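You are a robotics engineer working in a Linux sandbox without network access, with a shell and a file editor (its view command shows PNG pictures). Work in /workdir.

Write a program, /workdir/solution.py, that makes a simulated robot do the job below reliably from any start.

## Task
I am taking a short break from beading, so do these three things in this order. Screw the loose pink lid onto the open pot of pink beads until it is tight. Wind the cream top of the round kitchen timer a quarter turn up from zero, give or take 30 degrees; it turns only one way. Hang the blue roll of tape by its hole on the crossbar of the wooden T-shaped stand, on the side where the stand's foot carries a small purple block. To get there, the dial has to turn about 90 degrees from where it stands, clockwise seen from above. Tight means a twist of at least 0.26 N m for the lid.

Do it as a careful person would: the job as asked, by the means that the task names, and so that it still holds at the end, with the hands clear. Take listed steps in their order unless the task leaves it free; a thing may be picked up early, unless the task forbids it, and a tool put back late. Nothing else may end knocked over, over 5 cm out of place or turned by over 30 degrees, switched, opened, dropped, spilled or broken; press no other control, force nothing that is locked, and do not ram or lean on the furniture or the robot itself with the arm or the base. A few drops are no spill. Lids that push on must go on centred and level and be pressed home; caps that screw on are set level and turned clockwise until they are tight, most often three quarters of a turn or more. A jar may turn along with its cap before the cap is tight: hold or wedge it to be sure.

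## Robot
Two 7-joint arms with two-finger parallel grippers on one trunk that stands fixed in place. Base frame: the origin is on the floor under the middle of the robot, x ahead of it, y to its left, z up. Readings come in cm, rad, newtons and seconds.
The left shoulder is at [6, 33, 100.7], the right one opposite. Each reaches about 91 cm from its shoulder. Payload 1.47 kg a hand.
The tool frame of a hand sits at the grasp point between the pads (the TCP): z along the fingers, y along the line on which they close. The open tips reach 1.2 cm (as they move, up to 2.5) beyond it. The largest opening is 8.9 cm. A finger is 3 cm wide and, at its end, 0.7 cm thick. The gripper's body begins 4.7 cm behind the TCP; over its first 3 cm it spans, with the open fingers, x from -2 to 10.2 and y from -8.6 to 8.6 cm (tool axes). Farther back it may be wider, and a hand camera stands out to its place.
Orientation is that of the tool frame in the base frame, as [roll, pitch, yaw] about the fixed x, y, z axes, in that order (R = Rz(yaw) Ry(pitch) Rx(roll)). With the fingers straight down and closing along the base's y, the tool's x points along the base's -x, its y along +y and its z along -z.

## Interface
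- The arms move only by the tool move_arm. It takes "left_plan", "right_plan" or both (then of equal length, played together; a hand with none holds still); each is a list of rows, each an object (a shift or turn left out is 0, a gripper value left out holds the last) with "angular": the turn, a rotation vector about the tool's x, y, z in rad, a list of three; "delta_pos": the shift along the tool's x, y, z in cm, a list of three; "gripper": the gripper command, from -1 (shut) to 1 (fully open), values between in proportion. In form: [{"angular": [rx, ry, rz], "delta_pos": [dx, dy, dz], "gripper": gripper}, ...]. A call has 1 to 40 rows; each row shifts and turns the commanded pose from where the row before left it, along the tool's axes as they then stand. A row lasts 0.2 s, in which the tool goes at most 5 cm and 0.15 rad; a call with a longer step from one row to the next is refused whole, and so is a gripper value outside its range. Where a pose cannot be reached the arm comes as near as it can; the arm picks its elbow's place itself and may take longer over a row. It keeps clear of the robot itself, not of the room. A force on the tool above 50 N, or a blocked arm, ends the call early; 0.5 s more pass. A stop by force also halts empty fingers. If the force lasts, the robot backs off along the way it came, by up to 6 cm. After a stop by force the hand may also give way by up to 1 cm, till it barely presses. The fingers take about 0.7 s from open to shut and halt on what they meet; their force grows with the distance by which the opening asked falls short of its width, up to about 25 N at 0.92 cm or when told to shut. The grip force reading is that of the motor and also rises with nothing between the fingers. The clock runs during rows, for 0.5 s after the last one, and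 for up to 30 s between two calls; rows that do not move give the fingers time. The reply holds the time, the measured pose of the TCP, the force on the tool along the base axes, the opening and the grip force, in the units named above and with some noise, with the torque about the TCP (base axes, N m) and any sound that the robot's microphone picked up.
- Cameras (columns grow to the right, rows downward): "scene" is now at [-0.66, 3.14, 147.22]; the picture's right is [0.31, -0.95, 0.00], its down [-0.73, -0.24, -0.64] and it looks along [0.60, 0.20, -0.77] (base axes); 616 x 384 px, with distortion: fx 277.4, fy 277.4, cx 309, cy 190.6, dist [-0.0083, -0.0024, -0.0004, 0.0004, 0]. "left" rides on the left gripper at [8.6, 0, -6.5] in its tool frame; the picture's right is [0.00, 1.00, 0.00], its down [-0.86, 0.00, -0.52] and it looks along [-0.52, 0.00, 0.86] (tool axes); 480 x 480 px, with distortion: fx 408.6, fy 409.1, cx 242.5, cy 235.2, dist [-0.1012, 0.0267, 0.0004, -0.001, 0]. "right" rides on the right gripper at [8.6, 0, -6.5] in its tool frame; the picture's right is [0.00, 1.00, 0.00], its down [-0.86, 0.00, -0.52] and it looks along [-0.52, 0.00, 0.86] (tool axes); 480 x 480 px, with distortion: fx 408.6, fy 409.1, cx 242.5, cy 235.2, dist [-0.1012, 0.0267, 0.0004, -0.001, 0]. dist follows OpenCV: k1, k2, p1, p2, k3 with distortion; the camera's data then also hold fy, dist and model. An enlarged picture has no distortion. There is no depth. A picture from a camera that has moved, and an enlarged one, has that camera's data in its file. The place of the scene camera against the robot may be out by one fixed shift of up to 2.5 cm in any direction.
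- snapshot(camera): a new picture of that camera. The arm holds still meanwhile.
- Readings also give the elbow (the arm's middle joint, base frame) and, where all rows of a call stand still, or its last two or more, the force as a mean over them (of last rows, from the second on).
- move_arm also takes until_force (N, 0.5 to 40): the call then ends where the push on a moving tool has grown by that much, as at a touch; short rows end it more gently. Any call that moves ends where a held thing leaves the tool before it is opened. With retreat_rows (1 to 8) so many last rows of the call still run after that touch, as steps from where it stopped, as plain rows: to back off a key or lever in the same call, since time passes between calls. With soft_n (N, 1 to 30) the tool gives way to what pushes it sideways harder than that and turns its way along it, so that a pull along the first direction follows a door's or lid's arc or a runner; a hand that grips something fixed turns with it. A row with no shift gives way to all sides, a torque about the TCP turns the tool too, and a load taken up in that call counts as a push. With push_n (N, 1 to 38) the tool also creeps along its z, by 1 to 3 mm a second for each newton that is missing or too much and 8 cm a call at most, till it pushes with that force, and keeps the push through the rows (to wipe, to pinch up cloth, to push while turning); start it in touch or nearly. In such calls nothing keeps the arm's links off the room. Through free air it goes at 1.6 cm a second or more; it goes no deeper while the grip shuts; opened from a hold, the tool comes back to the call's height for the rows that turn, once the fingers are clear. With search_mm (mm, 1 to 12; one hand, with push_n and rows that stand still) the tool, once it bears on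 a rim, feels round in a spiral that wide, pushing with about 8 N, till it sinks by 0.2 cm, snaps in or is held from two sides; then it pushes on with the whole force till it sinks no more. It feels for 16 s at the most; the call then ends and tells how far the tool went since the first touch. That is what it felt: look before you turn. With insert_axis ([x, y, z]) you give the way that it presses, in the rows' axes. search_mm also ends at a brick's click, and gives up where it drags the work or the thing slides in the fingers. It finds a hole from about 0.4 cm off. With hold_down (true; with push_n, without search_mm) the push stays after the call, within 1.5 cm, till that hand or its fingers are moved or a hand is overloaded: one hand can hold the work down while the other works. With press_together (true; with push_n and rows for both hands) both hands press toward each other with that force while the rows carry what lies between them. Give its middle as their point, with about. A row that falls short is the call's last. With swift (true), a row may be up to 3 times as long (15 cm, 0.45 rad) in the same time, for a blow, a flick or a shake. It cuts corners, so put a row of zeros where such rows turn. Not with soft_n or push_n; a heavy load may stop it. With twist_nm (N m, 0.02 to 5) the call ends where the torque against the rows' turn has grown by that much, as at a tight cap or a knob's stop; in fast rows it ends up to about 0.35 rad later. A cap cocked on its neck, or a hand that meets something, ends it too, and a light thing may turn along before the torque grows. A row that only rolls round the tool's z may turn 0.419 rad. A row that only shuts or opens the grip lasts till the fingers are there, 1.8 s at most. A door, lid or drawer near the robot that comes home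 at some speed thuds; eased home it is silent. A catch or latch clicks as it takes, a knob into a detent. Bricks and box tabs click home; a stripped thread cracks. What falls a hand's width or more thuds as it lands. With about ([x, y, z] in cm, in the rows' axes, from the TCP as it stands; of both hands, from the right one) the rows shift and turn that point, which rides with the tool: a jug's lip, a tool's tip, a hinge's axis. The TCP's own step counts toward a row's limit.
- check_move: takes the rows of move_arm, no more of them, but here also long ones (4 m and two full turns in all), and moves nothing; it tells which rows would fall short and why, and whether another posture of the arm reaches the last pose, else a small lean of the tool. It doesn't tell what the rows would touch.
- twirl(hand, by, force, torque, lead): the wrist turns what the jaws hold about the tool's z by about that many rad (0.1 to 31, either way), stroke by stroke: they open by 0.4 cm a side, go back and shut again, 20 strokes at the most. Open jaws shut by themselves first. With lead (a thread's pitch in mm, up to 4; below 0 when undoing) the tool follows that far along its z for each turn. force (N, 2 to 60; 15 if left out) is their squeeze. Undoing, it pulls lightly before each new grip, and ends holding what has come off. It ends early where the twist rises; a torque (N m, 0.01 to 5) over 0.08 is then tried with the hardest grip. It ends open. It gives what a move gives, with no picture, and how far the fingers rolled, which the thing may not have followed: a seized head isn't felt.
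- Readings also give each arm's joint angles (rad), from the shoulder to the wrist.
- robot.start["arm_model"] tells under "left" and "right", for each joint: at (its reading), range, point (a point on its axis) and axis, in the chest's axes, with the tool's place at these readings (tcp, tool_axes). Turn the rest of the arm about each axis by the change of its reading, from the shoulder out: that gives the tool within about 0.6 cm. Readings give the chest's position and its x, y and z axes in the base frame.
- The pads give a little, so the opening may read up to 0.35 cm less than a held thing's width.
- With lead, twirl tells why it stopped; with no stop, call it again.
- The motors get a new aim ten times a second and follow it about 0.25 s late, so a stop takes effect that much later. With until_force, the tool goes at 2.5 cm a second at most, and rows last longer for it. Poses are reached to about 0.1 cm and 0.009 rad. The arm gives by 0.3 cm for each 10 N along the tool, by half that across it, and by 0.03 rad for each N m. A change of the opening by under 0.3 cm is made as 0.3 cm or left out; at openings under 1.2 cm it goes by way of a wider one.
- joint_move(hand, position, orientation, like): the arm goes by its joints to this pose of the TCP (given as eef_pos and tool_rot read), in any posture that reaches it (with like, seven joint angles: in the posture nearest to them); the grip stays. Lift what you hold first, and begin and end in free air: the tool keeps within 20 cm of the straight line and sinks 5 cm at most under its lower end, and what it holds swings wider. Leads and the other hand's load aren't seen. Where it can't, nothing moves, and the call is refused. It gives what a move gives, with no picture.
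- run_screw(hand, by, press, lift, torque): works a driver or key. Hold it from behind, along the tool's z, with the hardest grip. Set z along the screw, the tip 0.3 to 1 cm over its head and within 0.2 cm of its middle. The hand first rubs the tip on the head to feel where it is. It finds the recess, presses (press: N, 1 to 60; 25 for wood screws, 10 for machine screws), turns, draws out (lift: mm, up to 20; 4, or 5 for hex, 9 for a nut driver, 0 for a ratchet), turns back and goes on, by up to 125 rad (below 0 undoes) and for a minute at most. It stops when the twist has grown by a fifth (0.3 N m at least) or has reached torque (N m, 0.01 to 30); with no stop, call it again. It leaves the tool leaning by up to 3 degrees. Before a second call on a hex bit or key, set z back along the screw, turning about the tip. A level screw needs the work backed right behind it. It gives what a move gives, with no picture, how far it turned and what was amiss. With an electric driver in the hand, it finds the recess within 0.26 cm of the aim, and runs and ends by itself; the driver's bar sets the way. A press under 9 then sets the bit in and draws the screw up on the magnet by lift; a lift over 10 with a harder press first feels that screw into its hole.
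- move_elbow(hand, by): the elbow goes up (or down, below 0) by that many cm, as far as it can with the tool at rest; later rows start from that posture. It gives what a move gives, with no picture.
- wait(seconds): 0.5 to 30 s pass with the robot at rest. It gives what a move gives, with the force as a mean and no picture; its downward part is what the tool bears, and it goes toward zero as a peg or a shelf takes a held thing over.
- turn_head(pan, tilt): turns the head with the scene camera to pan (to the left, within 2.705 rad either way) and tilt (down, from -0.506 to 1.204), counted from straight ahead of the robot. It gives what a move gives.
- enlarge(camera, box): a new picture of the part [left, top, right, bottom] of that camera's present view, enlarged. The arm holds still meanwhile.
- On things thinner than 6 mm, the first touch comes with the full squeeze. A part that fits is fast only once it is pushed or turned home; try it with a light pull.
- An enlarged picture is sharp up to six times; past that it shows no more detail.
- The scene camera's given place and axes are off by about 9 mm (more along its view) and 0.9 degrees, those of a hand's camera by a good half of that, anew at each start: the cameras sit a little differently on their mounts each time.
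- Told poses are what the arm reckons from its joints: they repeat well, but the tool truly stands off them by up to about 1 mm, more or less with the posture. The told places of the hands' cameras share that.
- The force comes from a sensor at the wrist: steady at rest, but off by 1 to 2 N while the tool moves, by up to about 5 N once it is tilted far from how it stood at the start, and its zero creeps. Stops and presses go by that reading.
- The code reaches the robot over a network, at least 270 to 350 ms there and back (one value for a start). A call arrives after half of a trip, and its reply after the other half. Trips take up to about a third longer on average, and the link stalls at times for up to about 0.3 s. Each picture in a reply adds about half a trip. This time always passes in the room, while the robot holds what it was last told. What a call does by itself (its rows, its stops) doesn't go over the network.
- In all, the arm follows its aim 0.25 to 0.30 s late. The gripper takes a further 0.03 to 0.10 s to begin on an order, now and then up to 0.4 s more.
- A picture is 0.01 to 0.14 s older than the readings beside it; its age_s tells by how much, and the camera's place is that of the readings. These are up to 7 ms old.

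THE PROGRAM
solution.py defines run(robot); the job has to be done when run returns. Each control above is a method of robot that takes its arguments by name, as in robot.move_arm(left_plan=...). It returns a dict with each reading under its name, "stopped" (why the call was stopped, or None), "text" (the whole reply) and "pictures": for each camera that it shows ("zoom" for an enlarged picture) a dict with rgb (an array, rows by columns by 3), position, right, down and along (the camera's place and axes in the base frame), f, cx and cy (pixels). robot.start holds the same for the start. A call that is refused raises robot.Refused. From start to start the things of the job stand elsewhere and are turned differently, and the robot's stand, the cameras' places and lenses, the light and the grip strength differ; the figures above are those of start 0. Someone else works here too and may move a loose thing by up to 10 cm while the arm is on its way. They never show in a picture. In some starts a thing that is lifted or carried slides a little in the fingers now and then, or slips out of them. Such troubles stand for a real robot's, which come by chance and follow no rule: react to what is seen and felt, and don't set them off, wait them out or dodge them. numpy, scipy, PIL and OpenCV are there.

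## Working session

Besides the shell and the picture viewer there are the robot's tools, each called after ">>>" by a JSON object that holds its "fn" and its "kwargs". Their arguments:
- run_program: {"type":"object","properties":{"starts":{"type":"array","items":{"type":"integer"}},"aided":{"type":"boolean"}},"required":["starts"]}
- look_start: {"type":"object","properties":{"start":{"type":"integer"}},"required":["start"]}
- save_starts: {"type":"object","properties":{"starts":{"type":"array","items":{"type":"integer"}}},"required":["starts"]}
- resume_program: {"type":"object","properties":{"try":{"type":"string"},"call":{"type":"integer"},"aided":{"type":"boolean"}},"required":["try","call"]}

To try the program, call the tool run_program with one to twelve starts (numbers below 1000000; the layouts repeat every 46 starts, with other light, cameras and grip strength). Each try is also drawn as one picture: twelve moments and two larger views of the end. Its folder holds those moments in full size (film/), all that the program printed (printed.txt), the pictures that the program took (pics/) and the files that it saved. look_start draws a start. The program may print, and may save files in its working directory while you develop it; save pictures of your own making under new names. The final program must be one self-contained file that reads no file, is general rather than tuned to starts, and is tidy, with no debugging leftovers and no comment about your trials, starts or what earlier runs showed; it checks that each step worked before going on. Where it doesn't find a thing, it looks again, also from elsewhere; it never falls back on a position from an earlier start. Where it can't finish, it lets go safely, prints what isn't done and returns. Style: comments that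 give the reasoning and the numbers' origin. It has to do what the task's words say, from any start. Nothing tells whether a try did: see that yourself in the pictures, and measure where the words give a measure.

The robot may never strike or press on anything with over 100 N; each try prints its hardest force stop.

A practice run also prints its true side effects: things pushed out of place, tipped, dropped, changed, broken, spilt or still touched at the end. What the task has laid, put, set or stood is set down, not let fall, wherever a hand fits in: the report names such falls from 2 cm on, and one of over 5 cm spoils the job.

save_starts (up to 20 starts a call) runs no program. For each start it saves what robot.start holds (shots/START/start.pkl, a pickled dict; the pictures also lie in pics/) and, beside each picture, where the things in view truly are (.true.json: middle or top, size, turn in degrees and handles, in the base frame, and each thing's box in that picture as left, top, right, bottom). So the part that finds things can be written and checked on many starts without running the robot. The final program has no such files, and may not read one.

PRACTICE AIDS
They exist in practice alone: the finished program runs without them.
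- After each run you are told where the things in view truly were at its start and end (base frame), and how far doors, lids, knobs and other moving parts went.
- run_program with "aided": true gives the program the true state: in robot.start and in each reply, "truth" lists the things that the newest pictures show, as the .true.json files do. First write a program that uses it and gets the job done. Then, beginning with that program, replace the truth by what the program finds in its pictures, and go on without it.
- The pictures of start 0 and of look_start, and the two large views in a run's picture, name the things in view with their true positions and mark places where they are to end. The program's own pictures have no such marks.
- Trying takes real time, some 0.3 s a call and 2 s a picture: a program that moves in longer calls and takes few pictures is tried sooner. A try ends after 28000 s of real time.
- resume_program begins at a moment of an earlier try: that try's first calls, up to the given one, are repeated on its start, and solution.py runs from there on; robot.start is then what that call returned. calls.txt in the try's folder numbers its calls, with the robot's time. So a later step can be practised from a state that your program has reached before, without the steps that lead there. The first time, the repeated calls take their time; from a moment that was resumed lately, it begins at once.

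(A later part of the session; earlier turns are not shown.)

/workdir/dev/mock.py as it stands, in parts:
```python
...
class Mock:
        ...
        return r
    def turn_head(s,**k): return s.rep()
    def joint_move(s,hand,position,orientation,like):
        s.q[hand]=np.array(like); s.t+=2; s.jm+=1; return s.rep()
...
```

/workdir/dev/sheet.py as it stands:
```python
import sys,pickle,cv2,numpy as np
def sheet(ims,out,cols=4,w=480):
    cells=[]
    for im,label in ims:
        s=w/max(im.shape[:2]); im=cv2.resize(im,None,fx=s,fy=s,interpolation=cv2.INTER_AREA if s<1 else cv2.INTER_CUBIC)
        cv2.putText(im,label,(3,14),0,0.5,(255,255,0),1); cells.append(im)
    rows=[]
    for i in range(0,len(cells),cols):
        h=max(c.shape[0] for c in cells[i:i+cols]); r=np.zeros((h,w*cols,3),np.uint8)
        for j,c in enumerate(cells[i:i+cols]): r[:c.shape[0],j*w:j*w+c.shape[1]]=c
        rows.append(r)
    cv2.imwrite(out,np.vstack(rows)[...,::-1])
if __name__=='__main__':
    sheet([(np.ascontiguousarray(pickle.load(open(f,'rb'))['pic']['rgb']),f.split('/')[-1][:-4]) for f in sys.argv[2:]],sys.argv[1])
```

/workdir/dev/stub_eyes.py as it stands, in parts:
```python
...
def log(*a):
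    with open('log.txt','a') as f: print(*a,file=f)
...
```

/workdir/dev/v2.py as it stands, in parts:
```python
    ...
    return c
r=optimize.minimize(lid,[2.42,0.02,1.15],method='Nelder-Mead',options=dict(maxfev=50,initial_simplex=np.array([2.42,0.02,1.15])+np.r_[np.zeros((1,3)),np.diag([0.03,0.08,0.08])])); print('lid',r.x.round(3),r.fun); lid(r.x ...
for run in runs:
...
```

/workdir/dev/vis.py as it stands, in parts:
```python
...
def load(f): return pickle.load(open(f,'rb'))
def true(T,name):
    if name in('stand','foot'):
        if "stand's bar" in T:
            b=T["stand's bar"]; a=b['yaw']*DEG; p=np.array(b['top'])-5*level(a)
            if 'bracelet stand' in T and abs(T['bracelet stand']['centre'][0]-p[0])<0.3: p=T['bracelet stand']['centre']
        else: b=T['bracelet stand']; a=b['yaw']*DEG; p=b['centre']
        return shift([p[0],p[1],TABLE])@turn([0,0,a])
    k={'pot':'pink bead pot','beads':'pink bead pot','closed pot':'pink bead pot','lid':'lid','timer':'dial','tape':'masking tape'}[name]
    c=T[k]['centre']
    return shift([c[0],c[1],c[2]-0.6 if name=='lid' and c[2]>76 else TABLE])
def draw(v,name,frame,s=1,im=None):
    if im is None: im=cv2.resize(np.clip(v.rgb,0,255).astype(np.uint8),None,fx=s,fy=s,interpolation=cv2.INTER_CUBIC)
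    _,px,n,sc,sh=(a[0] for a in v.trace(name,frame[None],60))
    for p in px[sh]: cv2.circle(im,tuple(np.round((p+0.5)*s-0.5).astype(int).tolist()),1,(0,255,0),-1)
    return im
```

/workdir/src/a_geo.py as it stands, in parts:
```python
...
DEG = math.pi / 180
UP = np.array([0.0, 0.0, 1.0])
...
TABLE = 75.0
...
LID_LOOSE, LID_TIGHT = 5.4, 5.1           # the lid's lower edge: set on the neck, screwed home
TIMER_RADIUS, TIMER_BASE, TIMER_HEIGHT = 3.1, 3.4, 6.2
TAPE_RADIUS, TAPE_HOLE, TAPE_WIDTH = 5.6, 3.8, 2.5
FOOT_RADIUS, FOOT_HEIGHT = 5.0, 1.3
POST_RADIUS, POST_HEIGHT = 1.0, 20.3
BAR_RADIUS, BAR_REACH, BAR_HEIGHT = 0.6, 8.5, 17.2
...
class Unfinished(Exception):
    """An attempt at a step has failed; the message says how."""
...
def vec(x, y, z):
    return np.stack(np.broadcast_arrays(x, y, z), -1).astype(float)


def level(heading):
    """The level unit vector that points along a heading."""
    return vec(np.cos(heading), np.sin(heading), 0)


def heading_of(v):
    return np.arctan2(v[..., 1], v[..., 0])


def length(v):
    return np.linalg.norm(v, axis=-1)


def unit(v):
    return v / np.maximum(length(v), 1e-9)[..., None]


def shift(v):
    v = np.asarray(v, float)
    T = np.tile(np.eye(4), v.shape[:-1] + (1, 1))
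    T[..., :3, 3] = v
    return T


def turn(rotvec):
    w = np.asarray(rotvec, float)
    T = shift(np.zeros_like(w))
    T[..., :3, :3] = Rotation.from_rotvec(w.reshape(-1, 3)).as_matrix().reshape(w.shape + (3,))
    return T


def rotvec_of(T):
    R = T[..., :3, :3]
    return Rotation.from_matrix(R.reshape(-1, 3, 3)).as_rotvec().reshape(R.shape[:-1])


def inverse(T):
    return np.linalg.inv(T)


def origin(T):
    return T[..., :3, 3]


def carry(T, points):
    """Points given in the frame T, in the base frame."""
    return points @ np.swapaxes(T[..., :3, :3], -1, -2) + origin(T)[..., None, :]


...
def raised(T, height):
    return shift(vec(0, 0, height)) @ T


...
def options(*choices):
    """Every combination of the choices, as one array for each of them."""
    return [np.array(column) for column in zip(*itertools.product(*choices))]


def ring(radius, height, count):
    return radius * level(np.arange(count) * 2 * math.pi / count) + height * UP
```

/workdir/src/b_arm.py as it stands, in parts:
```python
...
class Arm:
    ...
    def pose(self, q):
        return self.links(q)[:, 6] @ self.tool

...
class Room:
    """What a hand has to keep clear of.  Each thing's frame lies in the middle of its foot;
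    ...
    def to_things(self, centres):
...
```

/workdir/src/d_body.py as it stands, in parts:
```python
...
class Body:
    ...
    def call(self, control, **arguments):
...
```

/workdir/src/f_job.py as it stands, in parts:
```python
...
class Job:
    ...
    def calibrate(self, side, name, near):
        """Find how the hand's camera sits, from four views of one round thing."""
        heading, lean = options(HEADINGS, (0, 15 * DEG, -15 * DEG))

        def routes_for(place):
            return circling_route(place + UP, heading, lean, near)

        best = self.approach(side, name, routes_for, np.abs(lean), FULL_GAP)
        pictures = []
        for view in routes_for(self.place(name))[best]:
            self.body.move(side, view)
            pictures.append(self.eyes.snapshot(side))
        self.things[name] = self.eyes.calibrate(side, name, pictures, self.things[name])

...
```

View /tmp/s.png

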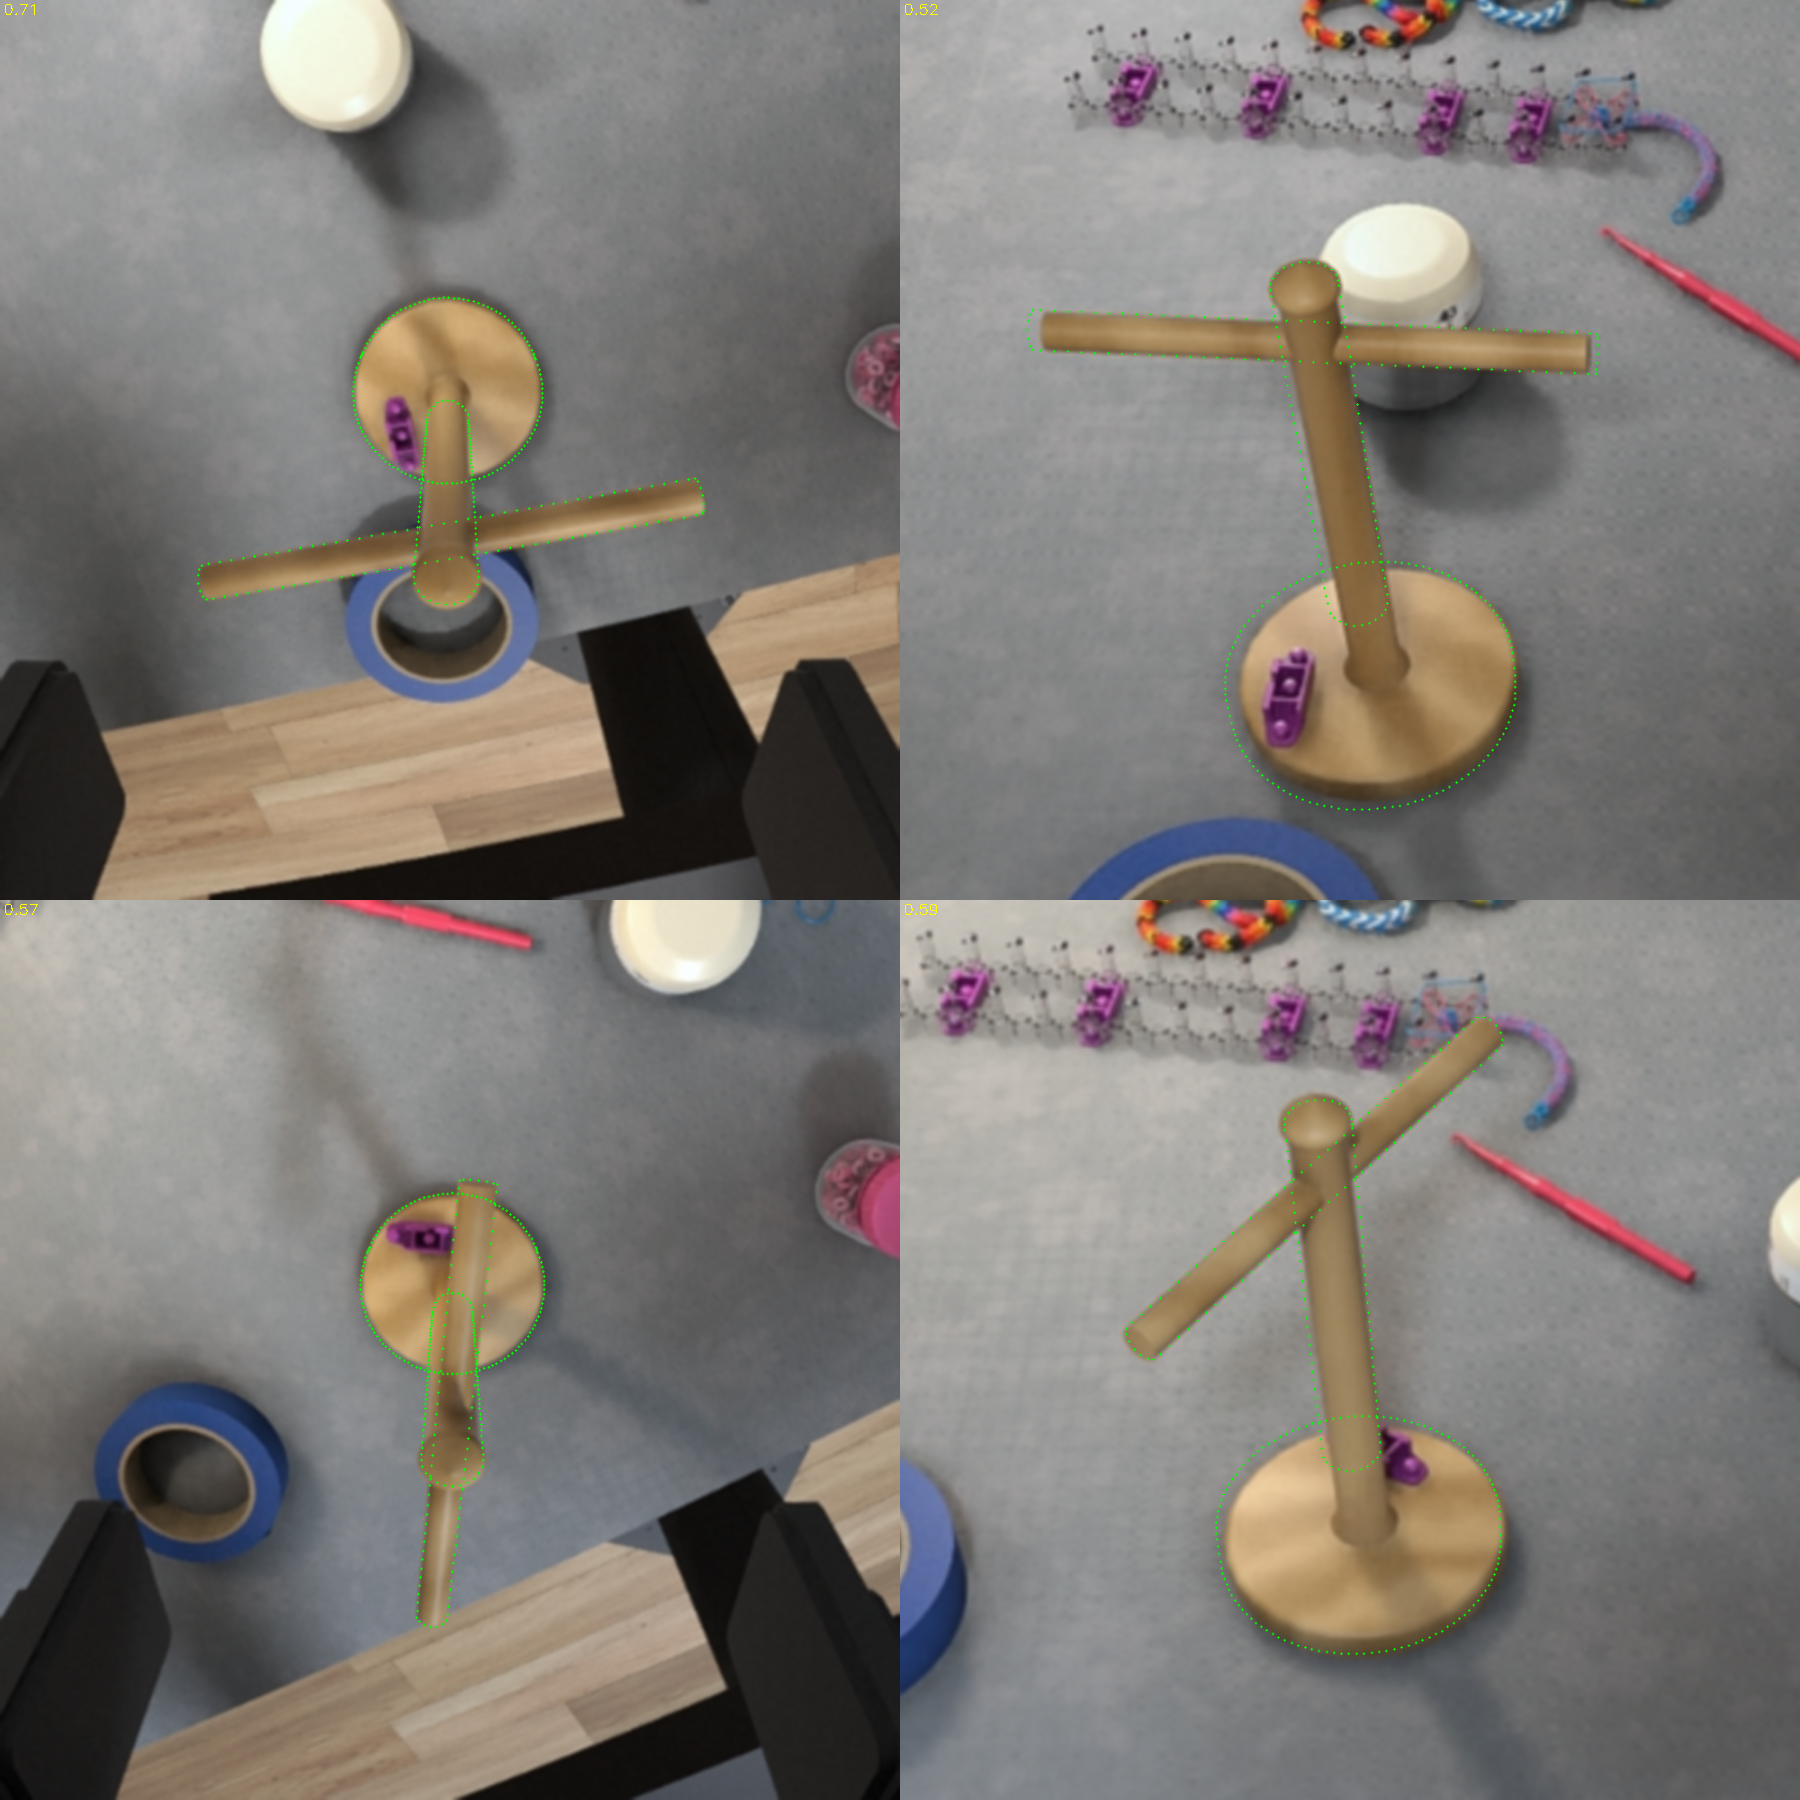

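```bash
cd /workdir && cat > src/c_vision.py <<'EOF'

# --------------------------------------------------------------------------- seeing
# Each thing is modelled as a few cylinders of one colour.  It is found where that colour
# drops all along the model's outline, and measured by fitting the outline to those drops.

@dataclass
class Cylinder:
    radius: float
    low: float
    high: float
    edge: str = "outside"     # or the "bore" that one looks through, or the "mouth" of a hole
    lying: bool = False       # along the thing's x axis at the bar's height, not along its z


# The sizes are those of the coloured parts, allowing for their rounded edges.
FOOT, POST = Cylinder(4.92, 0.1, FOOT_HEIGHT), Cylinder(0.9, 6.0, 19.8)
MODELS = {
    "lid": ("pink", [Cylinder(2.47, 0.15, 1.24)]),
    "pot": ("pink", [Cylinder(2.52, 4.54, 4.72), Cylinder(2.21, 4.54, 4.72, "bore")]),  # its collar
    "beads": ("pink", [Cylinder(2.2, 0.3, 2.4)]),
    "closed pot": ("pink", [Cylinder(2.49, 4.54, LID_TIGHT + 1.35)]),
    "timer": ("cream", [Cylinder(3.12, TIMER_BASE, 5.25)]),          # its top, up to the dome
    "tape": ("blue", [Cylinder(TAPE_RADIUS, 0, TAPE_WIDTH), Cylinder(4.1, 0, TAPE_WIDTH, "mouth")]),
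    "stand": ("wood", [FOOT, POST, Cylinder(BAR_RADIUS, -BAR_REACH, BAR_REACH, lying=True)]),
    "post": ("wood", [FOOT, POST]),
}
PLAIN_TOPS = ("lid", "closed pot", "timer")

# Hue and its spread in degrees, and the saturation that the things show at the least.
TINTS = {"pink": (333, 26, 0.35), "blue": (222, 28, 0.4), "wood": (35, 22, 0.3),
         "purple": (300, 22, 0.35)}


def outline(name, eye, count):
    """Points round the model's cylinders as seen from eye, in the thing's frame: where each
    lies, the way the edge runs, the way out of the colour, and whether it is on the outline."""
    columns = []
    for part in MODELS[name][1]:
        T = shift(BAR_HEIGHT * UP) @ turn(vec(0, math.pi / 2, 0)) if part.lying else np.eye(4)
        seen_from = carry(inverse(T), eye[:, None])
        facing = np.arccos(np.minimum(part.radius / length(seen_from[..., :2]), 1))
        around = np.linspace(-math.pi, math.pi, round(count * part.radius / 2.5), endpoint=False)
        radial, sees_wall = level(heading_of(seen_from) + around), np.abs(around) < facing
        pieces = []
        for z, up in ((part.low, -1), (part.high, 1)):
            # A rim is on the outline where just one of its wall and its end face is in sight.
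            sees_end = (seen_from[..., 2] - z) * up > 0
            shown = {"outside": sees_end ^ sees_wall, "bore": sees_end == sees_wall,
                     "mouth": sees_end}[part.edge]
            out = radial + up * UP if part.edge == "outside" else -radial
            pieces.append((part.radius * radial + z * UP, np.cross(UP, radial), out, shown))
        if part.edge == "outside":
            rows = round(count * (part.high - part.low) / 20)
            z = np.linspace(part.low, part.high, 2 * rows + 1)[1::2, None]
            for side in (1, -1):
                radial = level(heading_of(seen_from) + side * facing)
                pieces.append((part.radius * radial + z * UP, UP, radial, facing > 0))
        for points, along, out, shown in pieces:
            along, out = (np.broadcast_to(v, points.shape) @ T[:3, :3].T for v in (along, out))
            columns.append((carry(T, points), along, out, np.broadcast_to(shown, out.shape[:-1])))
    return [np.concatenate(column, 1) for column in zip(*columns)]


class View:
    """A picture with its camera.  mount corrects the camera's told pose, in its own frame."""

    def __init__(self, picture, mount):
        self.told = shift(picture["position"])
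        self.told[:3, :3] = np.array([picture[axis] for axis in ("right", "down", "along")]).T
        self.pose = self.told @ mount
        self.focal = np.array([picture["f"], picture.get("fy", picture["f"])])
        self.centre = np.array([picture["cx"], picture["cy"]])
        self.distortion = picture.get("dist", np.zeros(5))
        self.size = np.array(picture["rgb"].shape[1::-1])

        # Most of a picture is grey table, which shows the camera's colour cast.
        self.rgb = cv2.GaussianBlur(picture["rgb"].astype(np.float32), (0, 0), 0.7)
        grey = self.rgb[::4, ::4].reshape(-1, 3)
        grey = grey[(np.ptp(grey, axis=1) < 0.25 * grey.max(1)) & (grey.min(1) > 40)]
        if len(grey) > 500:
            self.rgb /= np.median(grey / grey[:, 1:2], 0)
        self.hue, saturation, value = cv2.split(cv2.cvtColor(self.rgb, cv2.COLOR_RGB2HSV))
        self.chroma = saturation * value
        self.saturation = self.chroma / (value + 12)    # the colour of dark pixels is mostly grain
        self.tints = {}

    def tint(self, colour):
        """How strongly each pixel shows a colour: 1 or more higher on the thing than beside it."""
        if colour not in self.tints and colour == "cream":
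            # Too pale to tell by its hue, but a third or more brighter than the table.
            light = np.log(self.rgb[..., 1] + 10)
            light = (light - np.median(light)) / 0.3
            pale = np.clip((0.42 - self.saturation) / 0.15, 0, 1)
            self.tints[colour] = np.minimum(light, pale * light)
        elif colour not in self.tints:
            hue, spread, least = TINTS[colour]
            off = ((self.hue - hue + 180) % 360 - 180) / spread
            self.tints[colour] = self.saturation / least * np.maximum(1 - off ** 4, 0)
        return self.tints[colour]

    def project(self, points):
        """The pixels at which points appear, and the pixels per cm there."""
        local = (points - origin(self.pose)) @ self.pose[:3, :3]
        depth = np.maximum(local[..., 2], 0.1)
        x, y = np.clip(local[..., 0] / depth, -2, 2), np.clip(local[..., 1] / depth, -2, 2)
        k1, k2, p1, p2, _ = self.distortion
        r2 = x * x + y * y
        scale = 1 + k1 * r2 + k2 * r2 * r2 + 2 * (p1 * y + p2 * x)
        bent = np.stack([x * scale + p2 * r2, y * scale + p1 * r2], -1)
        return bent * self.focal + self.centre, self.focal[0] / depth

    def shows(self, pixels):
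        return ((pixels > 2) & (pixels < self.size - 3)).all(-1)

    def colour_at(self, colour, points):
        """Whether each of points is in the picture and has that colour."""
        pixels, _ = self.project(points)
        return self.shows(pixels) & (sample(self.tint(colour), pixels) > 0.5)

    def trace(self, name, frames, count):
        """The model's outline for each of frames: its points in the thing's frame, their pixels,
        outward normals and pixels per cm, and which of them count."""
        eye = carry(inverse(frames), origin(self.pose)[None])[:, 0]
        points, along, out, shown = outline(name, eye, count)
        pixels, scale = self.project(carry(frames, points))
        along, out = (self.project(carry(frames, points + 0.02 * v))[0] - pixels
                      for v in (along, out))
        normals = unit(along[..., ::-1] * (1, -1))
        normals *= np.sign((normals * out).sum(-1, keepdims=True))
        return points, pixels, normals, scale, shown

    def scores(self, name, frames, margin):
        """For each of frames, the mean drop of the colour within margin cm of the outline."""
        tint, scores = self.tint(MODELS[name][0]), []
        for first in range(0, len(frames), 1000):
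            _, pixels, normals, scale, shown = self.trace(name, frames[first:first + 1000], 12)
            step = normals * np.maximum(margin * scale, 1.5)[..., None]
            *inner, outer = (sample(tint, pixels + k * step) for k in (-1, -1 / 3, 1 / 3, 1))
            # The greatest of three, or the pot's thin collar would slip between the samples.
            drop = np.clip(np.max(inner, 0) - outer, -1, 1)
            scores.append((drop * (shown & self.shows(pixels))).sum(-1) / shown.sum(-1))
        return np.concatenate(scores)

    def edges(self, name, frame, reach):
        """Look for the colour's steepest drop within reach cm of each point of the outline.
        Gives the points that have one, their normals and the drops' pixels, and how many points
        could have had one."""
        points, pixels, normals, scale, shown = (a[0] for a in self.trace(name, frame[None], 60))
        keep = shown & self.shows(pixels)
        points, pixels, normals, scale = points[keep], pixels[keep], normals[keep], scale[keep]
        colour = MODELS[name][0]

        def across(image, offsets):
            return sample(image, pixels[:, None] + offsets[..., None] * normals[:, None])

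        offsets = np.maximum(reach * scale, 2.0)[:, None] * np.linspace(-1, 1, 41)
        drop = across(self.tint(colour), offsets - 1.5) - across(self.tint(colour), offsets + 1.5)
        rows, best = np.arange(len(points)), np.argmax(drop * np.hamming(81)[20:61], 1)
        found = (drop[rows, best] > 0.22) & (best > 0) & (best < 40)

        # The edge lies halfway down the drop, taken in a measure that blur mixes in proportion.
        offsets = offsets[rows, best, None] + np.linspace(-2.5, 2.5, 11)
        slope = across(self.rgb[..., 1] if colour == "cream" else self.chroma, offsets)
        inside = (slope - slope[:, -1:]) / np.maximum(slope[:, :1] - slope[:, -1:], 1)
        offset = offsets[:, 0] + 0.5 * (np.clip(inside, 0, 1).sum(1) - 0.5)
        pixels = pixels + offset[:, None] * normals
        return points[found], normals[found], pixels[found], max(len(rows), 0.6 * shown.sum())


def sample(image, pixels):
    return ndimage.map_coordinates(image, [pixels[..., 1], pixels[..., 0]], order=1, mode="nearest")


@dataclass
class Sighting:
    name: str
    views: list
    frame: np.ndarray
    freedom: tuple           # by about how much it may be off: shifts and turns in its own frame
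    share: float = 0.0       # of its outline that was found in the pictures


FIXED = (0, 0, 0, 0, 0, 0)


def on_table(name, doubt):
    """The freedom of a thing that stands on the table, seen with that doubt about its height."""
    return 5, 5, doubt, 0, 0, 1 if name == "stand" else 0


def fit(sightings, mount=np.eye(4), mount_freedom=FIXED, reach=0.8):
    """Fit the sightings' frames to their views, and with mount_freedom also the camera's mount,
    which is returned."""
    starts = [sighting.frame for sighting in sightings] + [mount]
    spreads = np.array([sighting.freedom for sighting in sightings] + [mount_freedom], float)
    looks = [(sighting, view) for sighting in sightings for view in sighting.views]

    def place(x):
        amounts = np.zeros_like(spreads)
        amounts[spreads > 0] = x * spreads[spreads > 0]
        *frames, placed = starts @ shift(amounts[:, :3]) @ turn(amounts[:, 3:])
        for sighting, frame in zip(sightings, frames):
            sighting.frame = frame
        if any(mount_freedom):
            for _, view in looks:
                view.pose = view.told @ placed
        return placed

    def misses():
        for (sighting, view), (points, normals, pixels, _) in zip(looks, edges):
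            seen, scale = view.project(carry(sighting.frame, points))
            # An edge is good to half a pixel, and the models to 0.03 cm.
            yield ((seen - pixels) * normals).sum(-1) / np.hypot(0.5, 0.03 * scale)

    def cost(x):
        # Stray edges count little, and neighbours err alike, so that ten count as one.
        place(x)
        off = np.concatenate(list(misses())) / tolerance
        return np.r_[np.sign(off) * tolerance * np.sqrt(np.log1p(off ** 2) / 10), x]

    x = np.zeros(np.count_nonzero(spreads))
    for within in (reach, reach, reach / 2, 0.2, 0.15):
        place(x)
        edges = [view.edges(sighting.name, sighting.frame, within) for sighting, view in looks]
        tolerance = max(1.5, 8 * within)
        x = optimize.least_squares(cost, x, max_nfev=12).x
    mount = place(x)
    for sighting in sightings:
        sighting.share = 0.0
    for (sighting, view), off, (*_, possible) in zip(looks, misses(), edges):
        share = (np.abs(off) < 2.5).sum() / possible
        if sighting.name in PLAIN_TOPS:     # tells them from a ring or a heap of like size
            colour, (part,) = MODELS[sighting.name]
            top = np.r_[ring(0.8, part.high, 6), ring(1.7, part.high, 12)]
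            share *= view.colour_at(colour, carry(sighting.frame, top)).mean()
        sighting.share += share / len(sighting.views)
    return mount


def best_of(view, name, frames, freedom, margin=0.5):
    """The best fit of a model from the likeliest of frames."""
    scores, sightings = view.scores(name, frames, margin), []
    for _ in range(2):
        frame = frames[np.argmax(scores)]
        sightings.append(Sighting(name, [view], frame, freedom))
        fit(sightings[-1:])
        if sightings[-1].share > 0.8:
            break
        scores[length(origin(frames) - origin(frame)) < 1.2] = -1
    return max(sightings, key=lambda sighting: sighting.share)


def grid(frame, span, step):
    x, y = options(*[np.arange(-span, span + 0.01, step)] * 2)
    return shift(vec(x, y, 0)) @ frame


def measure(view, name, guess, span, doubt):
    """The best sighting of a thing on the table within span cm of guess."""
    frames = grid(shift(origin(guess) * (1, 1, 0) + TABLE * UP), span, 0.6)
    if name == "stand":
        post = frames[np.argmax(view.scores("post", frames, 0.5))]
        frames = grid(post, 0.8, 0.4)[:, None] @ turn(vec(0, 0, np.arange(0, 180, 3) * DEG))
    sighting = best_of(view, name, frames.reshape(-1, 4, 4), on_table(name, doubt))
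    if name == "stand":
        # Turn it so that its x axis points to the side with the purple block, 1 cm high.
        spots = np.concatenate([ring(r, FOOT_HEIGHT + 0.5, 60) for r in np.arange(1.5, 4.8, 0.4)])
        purple = spots[view.colour_at("purple", carry(sighting.frame, spots))]
        side = purple[:, 0].mean() if len(purple) > 5 else 0.0
        if abs(side) < 1.0:
            side = sighting.frame[:, 0] @ guess[:, 0] if abs(guess[0, 0]) < 1 else 0.0
        if side < 0:
            sighting.frame = sighting.frame @ turn(vec(0, 0, math.pi))
        sighting.share *= side != 0
    return sighting


def grounded(frame):
    return raised(frame, TABLE - frame[2, 3])


class Table:
    """A map of the table top: where it is bare, and where other things lie on it."""
    CELL, CORNER, SHAPE = 0.25, np.array([15.0, -75.0]), (380, 600)

    def __init__(self, views, things):
        rows, columns = np.indices(self.SHAPE) * self.CELL + self.CORNER[:, None, None]
        points = vec(rows, columns, TABLE)
        rgb = np.zeros(self.SHAPE + (3,), np.float32)
        marked = np.ones(self.SHAPE, bool)
        for view in views:      # the later ones are sharper
            pixels, scale = view.project(points)
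            shown = view.shows(pixels)
            marked[shown] = sample(self.marks(view, np.median(scale[shown])), pixels[shown]) > 0.5

        # The job's things are followed one by one, so the map leaves them out.
        eye, own = origin(views[0].pose), np.zeros(self.SHAPE, bool)
        for height in np.arange(0, POST_HEIGHT, 1.0):
            sight_line = points + (eye - points) * height / (eye[2] - TABLE)
            own |= Room(things).to_things(sight_line) < 1.3
        patches, _ = ndimage.label(ndimage.binary_opening(own | ~marked, iterations=5))
        bare = patches == np.argmax(np.bincount(patches[own & (patches > 0)]))
        hull = cv2.convexHull(np.argwhere(bare)[:, ::-1].astype(np.int32))
        top = cv2.fillConvexPoly(np.zeros(self.SHAPE, np.uint8), hull, 1) > 0
        top = ndimage.binary_erosion(top, iterations=8)      # its edge is no clutter
        self.from_clutter = ndimage.distance_transform_edt(bare | ~top) * self.CELL
        self.from_unusable = ndimage.distance_transform_edt(bare) * self.CELL

    @staticmethod
    def marks(view, scale):
        """Pixels that stand out from the table, whose shades and shadows change gently."""
        logs = np.log(view.rgb + 10)
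        fine = cv2.GaussianBlur(logs, (0, 0), 0.08 * scale)
        detail = fine - cv2.GaussianBlur(logs, (0, 0), 0.6 * scale)
        coloured = (np.ptp(detail, axis=2) > 0.07) | (view.saturation > 0.3)
        return (coloured | (np.abs(detail[..., 1]) > 0.09)).astype(np.float32)

    def lookup(self, distances, points):
        cells = np.clip((points[..., :2] - self.CORNER) / self.CELL, 0, np.array(self.SHAPE) - 1)
        return distances[cells[..., 0].astype(int), cells[..., 1].astype(int)]

    def to_clutter(self, points):
        return self.lookup(self.from_clutter, points)

    def to_unusable(self, points):
        """The distance to clutter or to the table's edge."""
        return self.lookup(self.from_unusable, points)


class Eyes:
    # How far the cameras may sit from their told poses: the robot's own figures.
    HAND_MOUNT = (0.35, 0.35, 0.6, 0.01, 0.01, 0.01)
    HEAD_MOUNT = (1.5, 1.5, 2.0, 0.015, 0.015, 0.015)
    ENOUGH = {"stand": 0.4, "timer": 0.4, "pot": 0.55}     # share of the outline, if not a half

    def __init__(self, body):
        self.body = body
        self.mounts = {camera: np.eye(4) for camera in ("scene", "left", "right")}
        self.doubts = {"scene": 2.5, "left": 0.7, "right": 0.7}   # of heights, until calibrated

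    def face(self, pan):
        """Tilted by 0.9 rad, the head has all of the table within the arms' reach in view."""
        self.body.call("turn_head", pan=pan, tilt=0.9)

    def snapshot(self, camera):
        return View(self.body.call("snapshot", camera=camera)["pictures"][camera],
                    self.mounts[camera])

    def enlarged(self, overview, point, radius):
        middle, scale = overview.project(point)
        half = np.minimum(radius * scale * overview.size / overview.size[1], overview.size / 2)
        middle = np.clip(middle, half, overview.size - half)
        box = np.r_[middle - half, middle + half].astype(int).tolist()
        return View(self.body.call("enlarge", camera="scene", box=box)["pictures"]["zoom"],
                    self.mounts["scene"])

    def seen(self, sighting):
        return sighting.share > self.ENOUGH.get(sighting.name, 0.5)

    def inspect(self, overview, name, guess, span):
        """The sighting of a thing in an enlargement of the place where it is thought to be."""
        height, radius = (10, 17) if name == "stand" else (2, 11)
        view = self.enlarged(overview, origin(guess) + height * UP, radius)
        return measure(view, name, guess, span, self.doubts["scene"])

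    def search(self, overview, name):
        """Look closer at the likeliest places of the whole table; None if it is at none."""
        places = shift(vec(*options(np.arange(20, 98), np.arange(-66, 67)), TABLE))
        coarse = {"pot": "beads", "stand": "post"}.get(name, name)
        scores, sightings = overview.scores(coarse, places, 0.7), []
        while len(sightings) < 5 and (not sightings or sightings[-1].share < 0.75):
            guess = places[np.argmax(scores)]
            scores[length(origin(places) - origin(guess)) < 5] = -1
            sightings.append(self.inspect(overview, name, guess, 3.6))
        best = max(sightings, key=lambda sighting: sighting.share)
        return grounded(best.frame) if self.seen(best) else None

    def close_up(self, side, name, guess):
        """The thing's frame as the hand's camera sees it near guess, or None."""
        sighting = measure(self.snapshot(side), name, guess, 11.0, self.doubts[side])
        return grounded(sighting.frame) if self.seen(sighting) else None

    def calibrate(self, side, name, views, guess):
        """Find how the hand's camera sits from several views of a thing; gives its frame."""
        sighting = Sighting(name, views, guess, on_table(name, 0))
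        mount = fit([sighting], self.mounts[side], self.HAND_MOUNT, reach=1.5)
        if sighting.share < 0.75:
            raise Unfinished(f"the views of the {name} do not agree")
        self.mounts[side], self.doubts[side] = mount, 0.12
        return sighting.frame

    def align_head(self, things):
        """Find how the head's camera sits, from the lid and the tape, which the hands have
        measured, and from the stand, whose height tells the camera's shift from its turn."""
        overview = self.snapshot("scene")
        lid, tape, stand = (self.inspect(overview, name, things[name], 6.0)
                            for name in ("lid", "tape", "stand"))
        errors = [origin(sighting.frame) - origin(things[sighting.name]) for sighting in (lid, tape)]
        if length((errors[0] - errors[1])[:2]) > 3.0 or not all(map(self.seen, (lid, tape, stand))):
            raise Unfinished("head and hands do not agree on where things are")
        error = np.mean(errors, 0)
        for sighting in (lid, tape):
            sighting.frame, sighting.freedom = things[sighting.name], (0.1, 0.1, 0, 0, 0, 0)
        stand.frame, stand.freedom = grounded(shift(-error) @ stand.frame), on_table("stand", 0)
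        rough = inverse(overview.told) @ shift(-error) @ overview.pose
        self.mounts["scene"] = fit([lid, tape, stand], rough, self.HEAD_MOUNT, reach=1.5)
        self.doubts["scene"] = 0.3

    def table(self, things):
        overview = self.snapshot("scene")
        parts = [self.enlarged(overview, vec(x, y, TABLE), 19.0)
                 for x, y in itertools.product((74, 45), (22, -28))]
        return Table([overview] + parts, things)
EOF
cat > dev/v4.py <<'EOF'
exec(open('/workdir/dev/vis.py').read())
class B: pass
for run in sys.argv[1:]:
    F=lambda p: sorted(glob.glob(f'runs/{run}/d*_{p}.pkl'))
    e=Eyes(None); th={}
    for side,name in (('right','lid'),('left','tape')):
        ds=[load(f) for f in F(side+'_calib')]; T=true(ds[0]['truth'],name)
        th[name]=e.calibrate(side,name,[View(d['pic'],I) for d in ds],T)
    tr=load(F('scene_tape')[0])['truth']
    over=View(load(F('scene_over')[0])['pic'],I)
    places = shift(vec(*options(np.arange(20, 98), np.arange(-66, 67)), TABLE)); out=[]
    for name in ('lid','pot','timer','tape','stand'):
        t=time.time(); sc=over.scores({"pot": "beads", "stand": "post"}.get(name, name),places,0.7); t=time.time()-t; pk=[]
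        for k in range(4):
            g=places[sc.argmax()]; pk.append('%.2f%s'%(sc.max(),'*' if length(origin(g)-origin(true(tr,name)))<5 else '')); sc[length(origin(places)-origin(g))<5]=-1
        t2=time.time(); s=measure(View(load(F('scene_'+name)[0])['pic'],I),name,shift(origin(true(tr,name))),6,2.5)
        print(run,name,pk,round(t,1),(origin(s.frame)-origin(true(tr,name))),round(s.share,2),round(time.time()-t2,1))
    e.snapshot=lambda c: over
    def inspect(o,name,guess,span): return measure(View(load(F('scene_'+name)[0])['pic'],e.mounts['scene']),name,guess,span,e.doubts['scene'])
    e.inspect=inspect; th['stand']=true(tr,'stand'); e.align_head(th); print('   mount',origin(e.mounts['scene']),rotvec_of(e.mounts['scene'])/DEG)
    for name in ('lid','pot','timer','tape','stand'):
        s=inspect(None,name,shift(origin(true(tr,name))),3.6); print('    ',name,origin(s.frame)-origin(true(tr,name)),round(s.share,2),rotvec_of(inverse(true(tr,name))@s.frame)[2].round(3))
EOF
python3 dev/v4.py 018_start14 018_start7 016_start0 016_start13 018_start3
```

```text
018_start14 lid ['1.00*', '0.71', '0.32', '0.32'] 0.1 [-1.55 -0.48 -1.38] 1.0 0.1
018_start14 pot ['0.98', '0.66*', '0.33', '0.29'] 0.1 [-0.07 -0.65 -3.1 ] 1.0 0.1
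018_start14 timer ['0.77*', '0.74', '0.63', '0.58'] 0.1 [-6.58 -1.01  2.81] 0.41 0.1
018_start14 tape ['1.00*', '0.17', '0.17', '0.13'] 0.5 [-1.37 -0.3  -1.63] 0.95 0.1
018_start14 stand ['0.87*', '0.42', '0.27*', '0.24'] 0.4 [-2.11 -0.45 -0.88] 0.73 0.3
   mount [ 1.61 -0.18 -0.12] [ 1.22 -1.33  0.02]
     lid [ 0.1   0.12 -0.1 ] 1.0 0.0
     pot [ 0.46  0.02 -0.45] 0.99 0.0
     timer [ 0.27  0.27 -0.01] 0.52 0.0
     tape [-0.17 -0.03  0.11] 0.98 0.0
     stand [-0.12  0.12 -0.07] 0.9 0.006
018_start7 lid ['1.00*', '0.67', '0.41', '0.30'] 0.1 [-0.4  -0.68  0.4 ] 1.0 0.1
018_start7 pot ['0.95', '0.57*', '0.30', '0.24'] 0.1 [ 0.89 -0.94 -1.2 ] 0.98 0.1
018_start7 timer ['1.00*', '0.75', '0.61', '0.56'] 0.1 [-0.1  -0.49  0.04] 0.98 0.0
018_start7 tape ['0.88*', '0.16', '0.13', '0.12'] 0.4 [-0.76 -0.47 -0.36] 0.9 0.1
018_start7 stand ['0.78*', '0.31', '0.26', '0.25'] 0.4 [-1.42 -0.46  0.91] 0.74 0.2
   mount [0.45 0.58 0.74] [ 0.64 -0.69  0.62]
     lid [ 0.16  0.06 -0.07] 1.0 0.0
     pot [ 0.55 -0.08 -0.43] 0.97 0.0
     timer [ 0.42  0.09 -0.04] 0.95 0.0
     tape [-0.14  0.06  0.05] 0.83 0.0
     stand [-0.01  0.12 -0.03] 0.87 0.018
016_start0 lid ['1.00*', '0.77', '0.28', '0.23'] 0.1 [-0.5  -2.36 -1.01] 1.0 0.1
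016_start0 pot ['0.98', '0.68*', '0.24', '0.21'] 0.1 [ 0.92 -2.6  -2.58] 0.97 0.1
016_start0 timer ['1.00*', '0.75', '0.62', '0.62'] 0.1 [-0.37 -2.48 -0.76] 0.93 0.0
016_start0 tape ['1.00*', '0.16', '0.14', '0.13'] 0.5 [-0.27 -2.32 -1.6 ] 0.96 0.1
016_start0 stand ['0.81*', '0.40', '0.34*', '0.26'] 0.4 [-0.64 -2.42 -1.27] 0.75 0.2
   mount [-1.11 -0.11 -0.42] [ 0.57 -0.73  0.35]
     lid [-0.09 -0.01 -0.08] 1.0 0.0
     pot [ 0.33 -0.1  -0.42] 0.96 0.0
     timer [ 0.28 -0.21  0.02] 0.97 0.0
     tape [ 0.01 -0.16  0.06] 0.91 0.0
     stand [-0.03 -0.13 -0.  ] 0.87 -0.01
016_start13 lid ['1.00*', '0.81', '0.23', '0.19'] 0.1 [-0.22  3.58  0.66] 1.0 0.1
016_start13 pot ['0.98', '0.82*', '0.18', '0.17'] 0.1 [ 1.29  3.39 -0.33] 0.94 0.1
016_start13 timer ['1.00*', '0.80', '0.65', '0.59'] 0.2 [-0.16  3.7   1.  ] 0.95 0.1
016_start13 tape ['0.96*', '0.15', '0.15', '0.12'] 0.5 [-1.32  3.47  2.78] 0.89 0.1
016_start13 stand ['0.79*', '0.41', '0.39*', '0.30'] 0.4 [0.74 3.99 0.35] 0.52 0.3
   mount [1.55 0.38 1.89] [-0.02  1.35 -0.7 ]
     lid [ 0.19  0.02 -0.04] 1.0 0.0
     pot [ 0.67 -0.04 -0.43] 0.93 0.0
     timer [0.52 0.02 0.05] 0.89 0.0
     tape [-0.15 -0.05  0.12] 1.0 0.0
     stand [ 0.11  0.18 -0.16] 0.69 0.007
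018_start3 lid ['1.00*', '0.77', '0.36', '0.36'] 0.1 [-0.44 -0.33  0.48] 1.0 0.1
018_start3 pot ['0.98', '0.79*', '0.38', '0.38'] 0.1 [ 1.02 -0.8  -1.14] 0.93 0.1
018_start3 timer ['0.95*', '0.93', '0.72', '0.59'] 0.2 [ 0.16 -1.06  0.65] 0.89 0.1
018_start3 tape ['1.00*', '0.16', '0.16', '0.16'] 0.5 [ 0.61 -0.52  0.08] 0.89 0.1
018_start3 stand ['0.80*', '0.31', '0.29', '0.23'] 0.4 [ 0.52 -0.37 -0.5 ] 0.78 0.2
   mount [ 0.74 -0.32  0.21] [-0.43 -1.03 -0.58]
     lid [ 0.01  0.09 -0.01] 1.0 0.0
     pot [ 0.34  0.01 -0.42] 0.92 0.0
     timer [0.35 0.06 0.  ] 0.9 0.0
     tape [-0.13 -0.04  0.08] 0.92 0.0
     stand [-0.04  0.1  -0.1 ] 0.81 0.007
```

```bash
cd /workdir && cat > dev/v5.py <<'EOF'
exec(open('/workdir/dev/vis.py').read())
V={}
for run in '018_start14 018_start7 016_start0 016_start13 018_start3'.split():
    F=lambda p: sorted(glob.glob(f'runs/{run}/d*_{p}.pkl'))
    e=Eyes(None); th={}; off={}
    for side,name in (('right','lid'),('left','tape')):
        ds=[load(f) for f in F(side+'_calib')]; T=true(ds[0]['truth'],name)
        th[name]=e.calibrate(side,name,[View(d['pic'],I) for d in ds],T); off[side]=origin(th[name])-origin(T)
    off['scene']=(off['left']+off['right'])/2
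    tr=load(F('scene_tape')[0])['truth']; over=View(load(F('scene_over')[0])['pic'],I); e.snapshot=lambda c: over
    e.inspect=lambda o,name,guess,span: measure(View(load(F('scene_'+name)[0])['pic'],e.mounts['scene']),name,guess,span,e.doubts['scene'])
    th['stand']=true(tr,'stand'); e.align_head(th)
    for cam,tag,name in (('scene','pot','pot'),('right','pot','pot'),('right','lidpot','pot'),('scene','timer','timer'),('right','timer','timer'),('left','timer','timer')):
        for f in F(f'{cam}_{tag}')[:1]:
            d=load(f); V.setdefault(name,[]).append((cam,View(d['pic'],e.mounts[cam]),shift(off[cam])@true(d['truth'],name)))
rho=lambda e: np.log1p((e/0.03)**2).mean()
def dims(name,make,x0,step):
    def c(x,show=False):
        MODELS[name]=(MODELS[name][0],make(x)); tot=[]
        for cam,v,T in V[name]:
            s=Sighting(name,[v],T,on_table(name,0)); fit([s],reach=0.4)
            p,n,px,_=v.edges(name,s.frame,0.2); q,sc=v.project(carry(s.frame,p)); r=((q-px)*n).sum(-1)/sc; e=origin(s.frame)-origin(T)
            tot.append(rho(r)+0.1*np.log1p(((e/0.12)**2).sum()))
            if show: print(cam,e,r.mean().round(3),r.std().round(3),round(s.share,2))
        return np.mean(tot)
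    r=optimize.minimize(c,x0,method='Nelder-Mead',options=dict(maxfev=30*len(x0),initial_simplex=np.array(x0)+np.r_[np.zeros((1,len(x0))),np.diag(step)])); print(name,r.x.round(3),r.fun); c(r.x,True)
dims('pot',lambda x:[Cylinder(x[0],x[2],x[3]),Cylinder(x[1],x[2],x[3],'bore')],[2.48,2.2,4.65,4.9],[0.04,0.04,0.1,0.1])
dims('timer',lambda x:[Cylinder(*x)],[3.1,3.5,5.45],[0.05,0.2,0.2])
ims=[]
for name in V:
    for cam,v,T in V[name][:4]:
        s=Sighting(name,[v],T,on_table(name,0)); fit([s],reach=0.4); p,sc=v.project(origin(T)+4*UP); k=3 if cam!='scene' else 5
        im=draw(v,name,s.frame,k); h=int(4.2*sc*k); x,y=(p*k).astype(int); ims.append((im[max(0,y-h):y+h,max(0,x-h):x+h].copy(),cam))
sheet(ims,'/tmp/s.png',4,480)
EOF
time python3 dev/v5.py
```

```text
pot [2.45 2.15 4.82 5.  ] 0.20716654172576968
scene [-0.08  0.06  0.  ] -0.001 0.018 1.0
right [-0.01 -0.07  0.  ] 0.006 0.02 0.98
right [-0.03  0.04  0.  ] 0.009 0.019 0.94
scene [-0.04 -0.01  0.  ] -0.002 0.019 0.99
right [-0.02 -0.02  0.  ] 0.006 0.016 0.99
right [-0.02 -0.01  0.  ] 0.006 0.015 0.99
scene [-0.19  0.08  0.  ] -0.005 0.02 0.96
right [0.02 0.03 0.  ] 0.0 0.019 1.0
right [0.01 0.02 0.  ] 0.002 0.013 1.0
scene [-0.08  0.05  0.  ] -0.006 0.017 0.94
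right [0.01 0.05 0.  ] -0.003 0.025 0.96
right [-0.    0.04  0.  ] -0.002 0.016 0.94
scene [-0.05  0.06  0.  ] -0.007 0.023 0.92
right [0.03 0.01 0.  ] 0.001 0.014 0.96
right [0.01 0.01 0.  ] 0.003 0.013 0.96
timer [3.06 3.6  5.58] 0.7349148337919243
scene [0.01 0.11 0.  ] 0.026 0.059 0.59
left [0.   0.02 0.  ] 0.046 0.042 0.95
scene [0.08 0.06 0.  ] 0.004 0.042 0.98
right [-0.02  0.01  0.  ] 0.004 0.029 1.0
scene [ 0.04 -0.06  0.  ] -0.008 0.044 1.0
right [0.03 0.05 0.  ] 0.0 0.015 1.0
scene [0.22 0.1  0.  ] -0.01 0.047 0.98
right [-0.01 -0.01  0.  ] -0.0 0.005 0.94
scene [0.12 0.07 0.  ] 0.002 0.041 0.9
real	1m12.637s
user	1m7.820s
sys	0m0.455s
```

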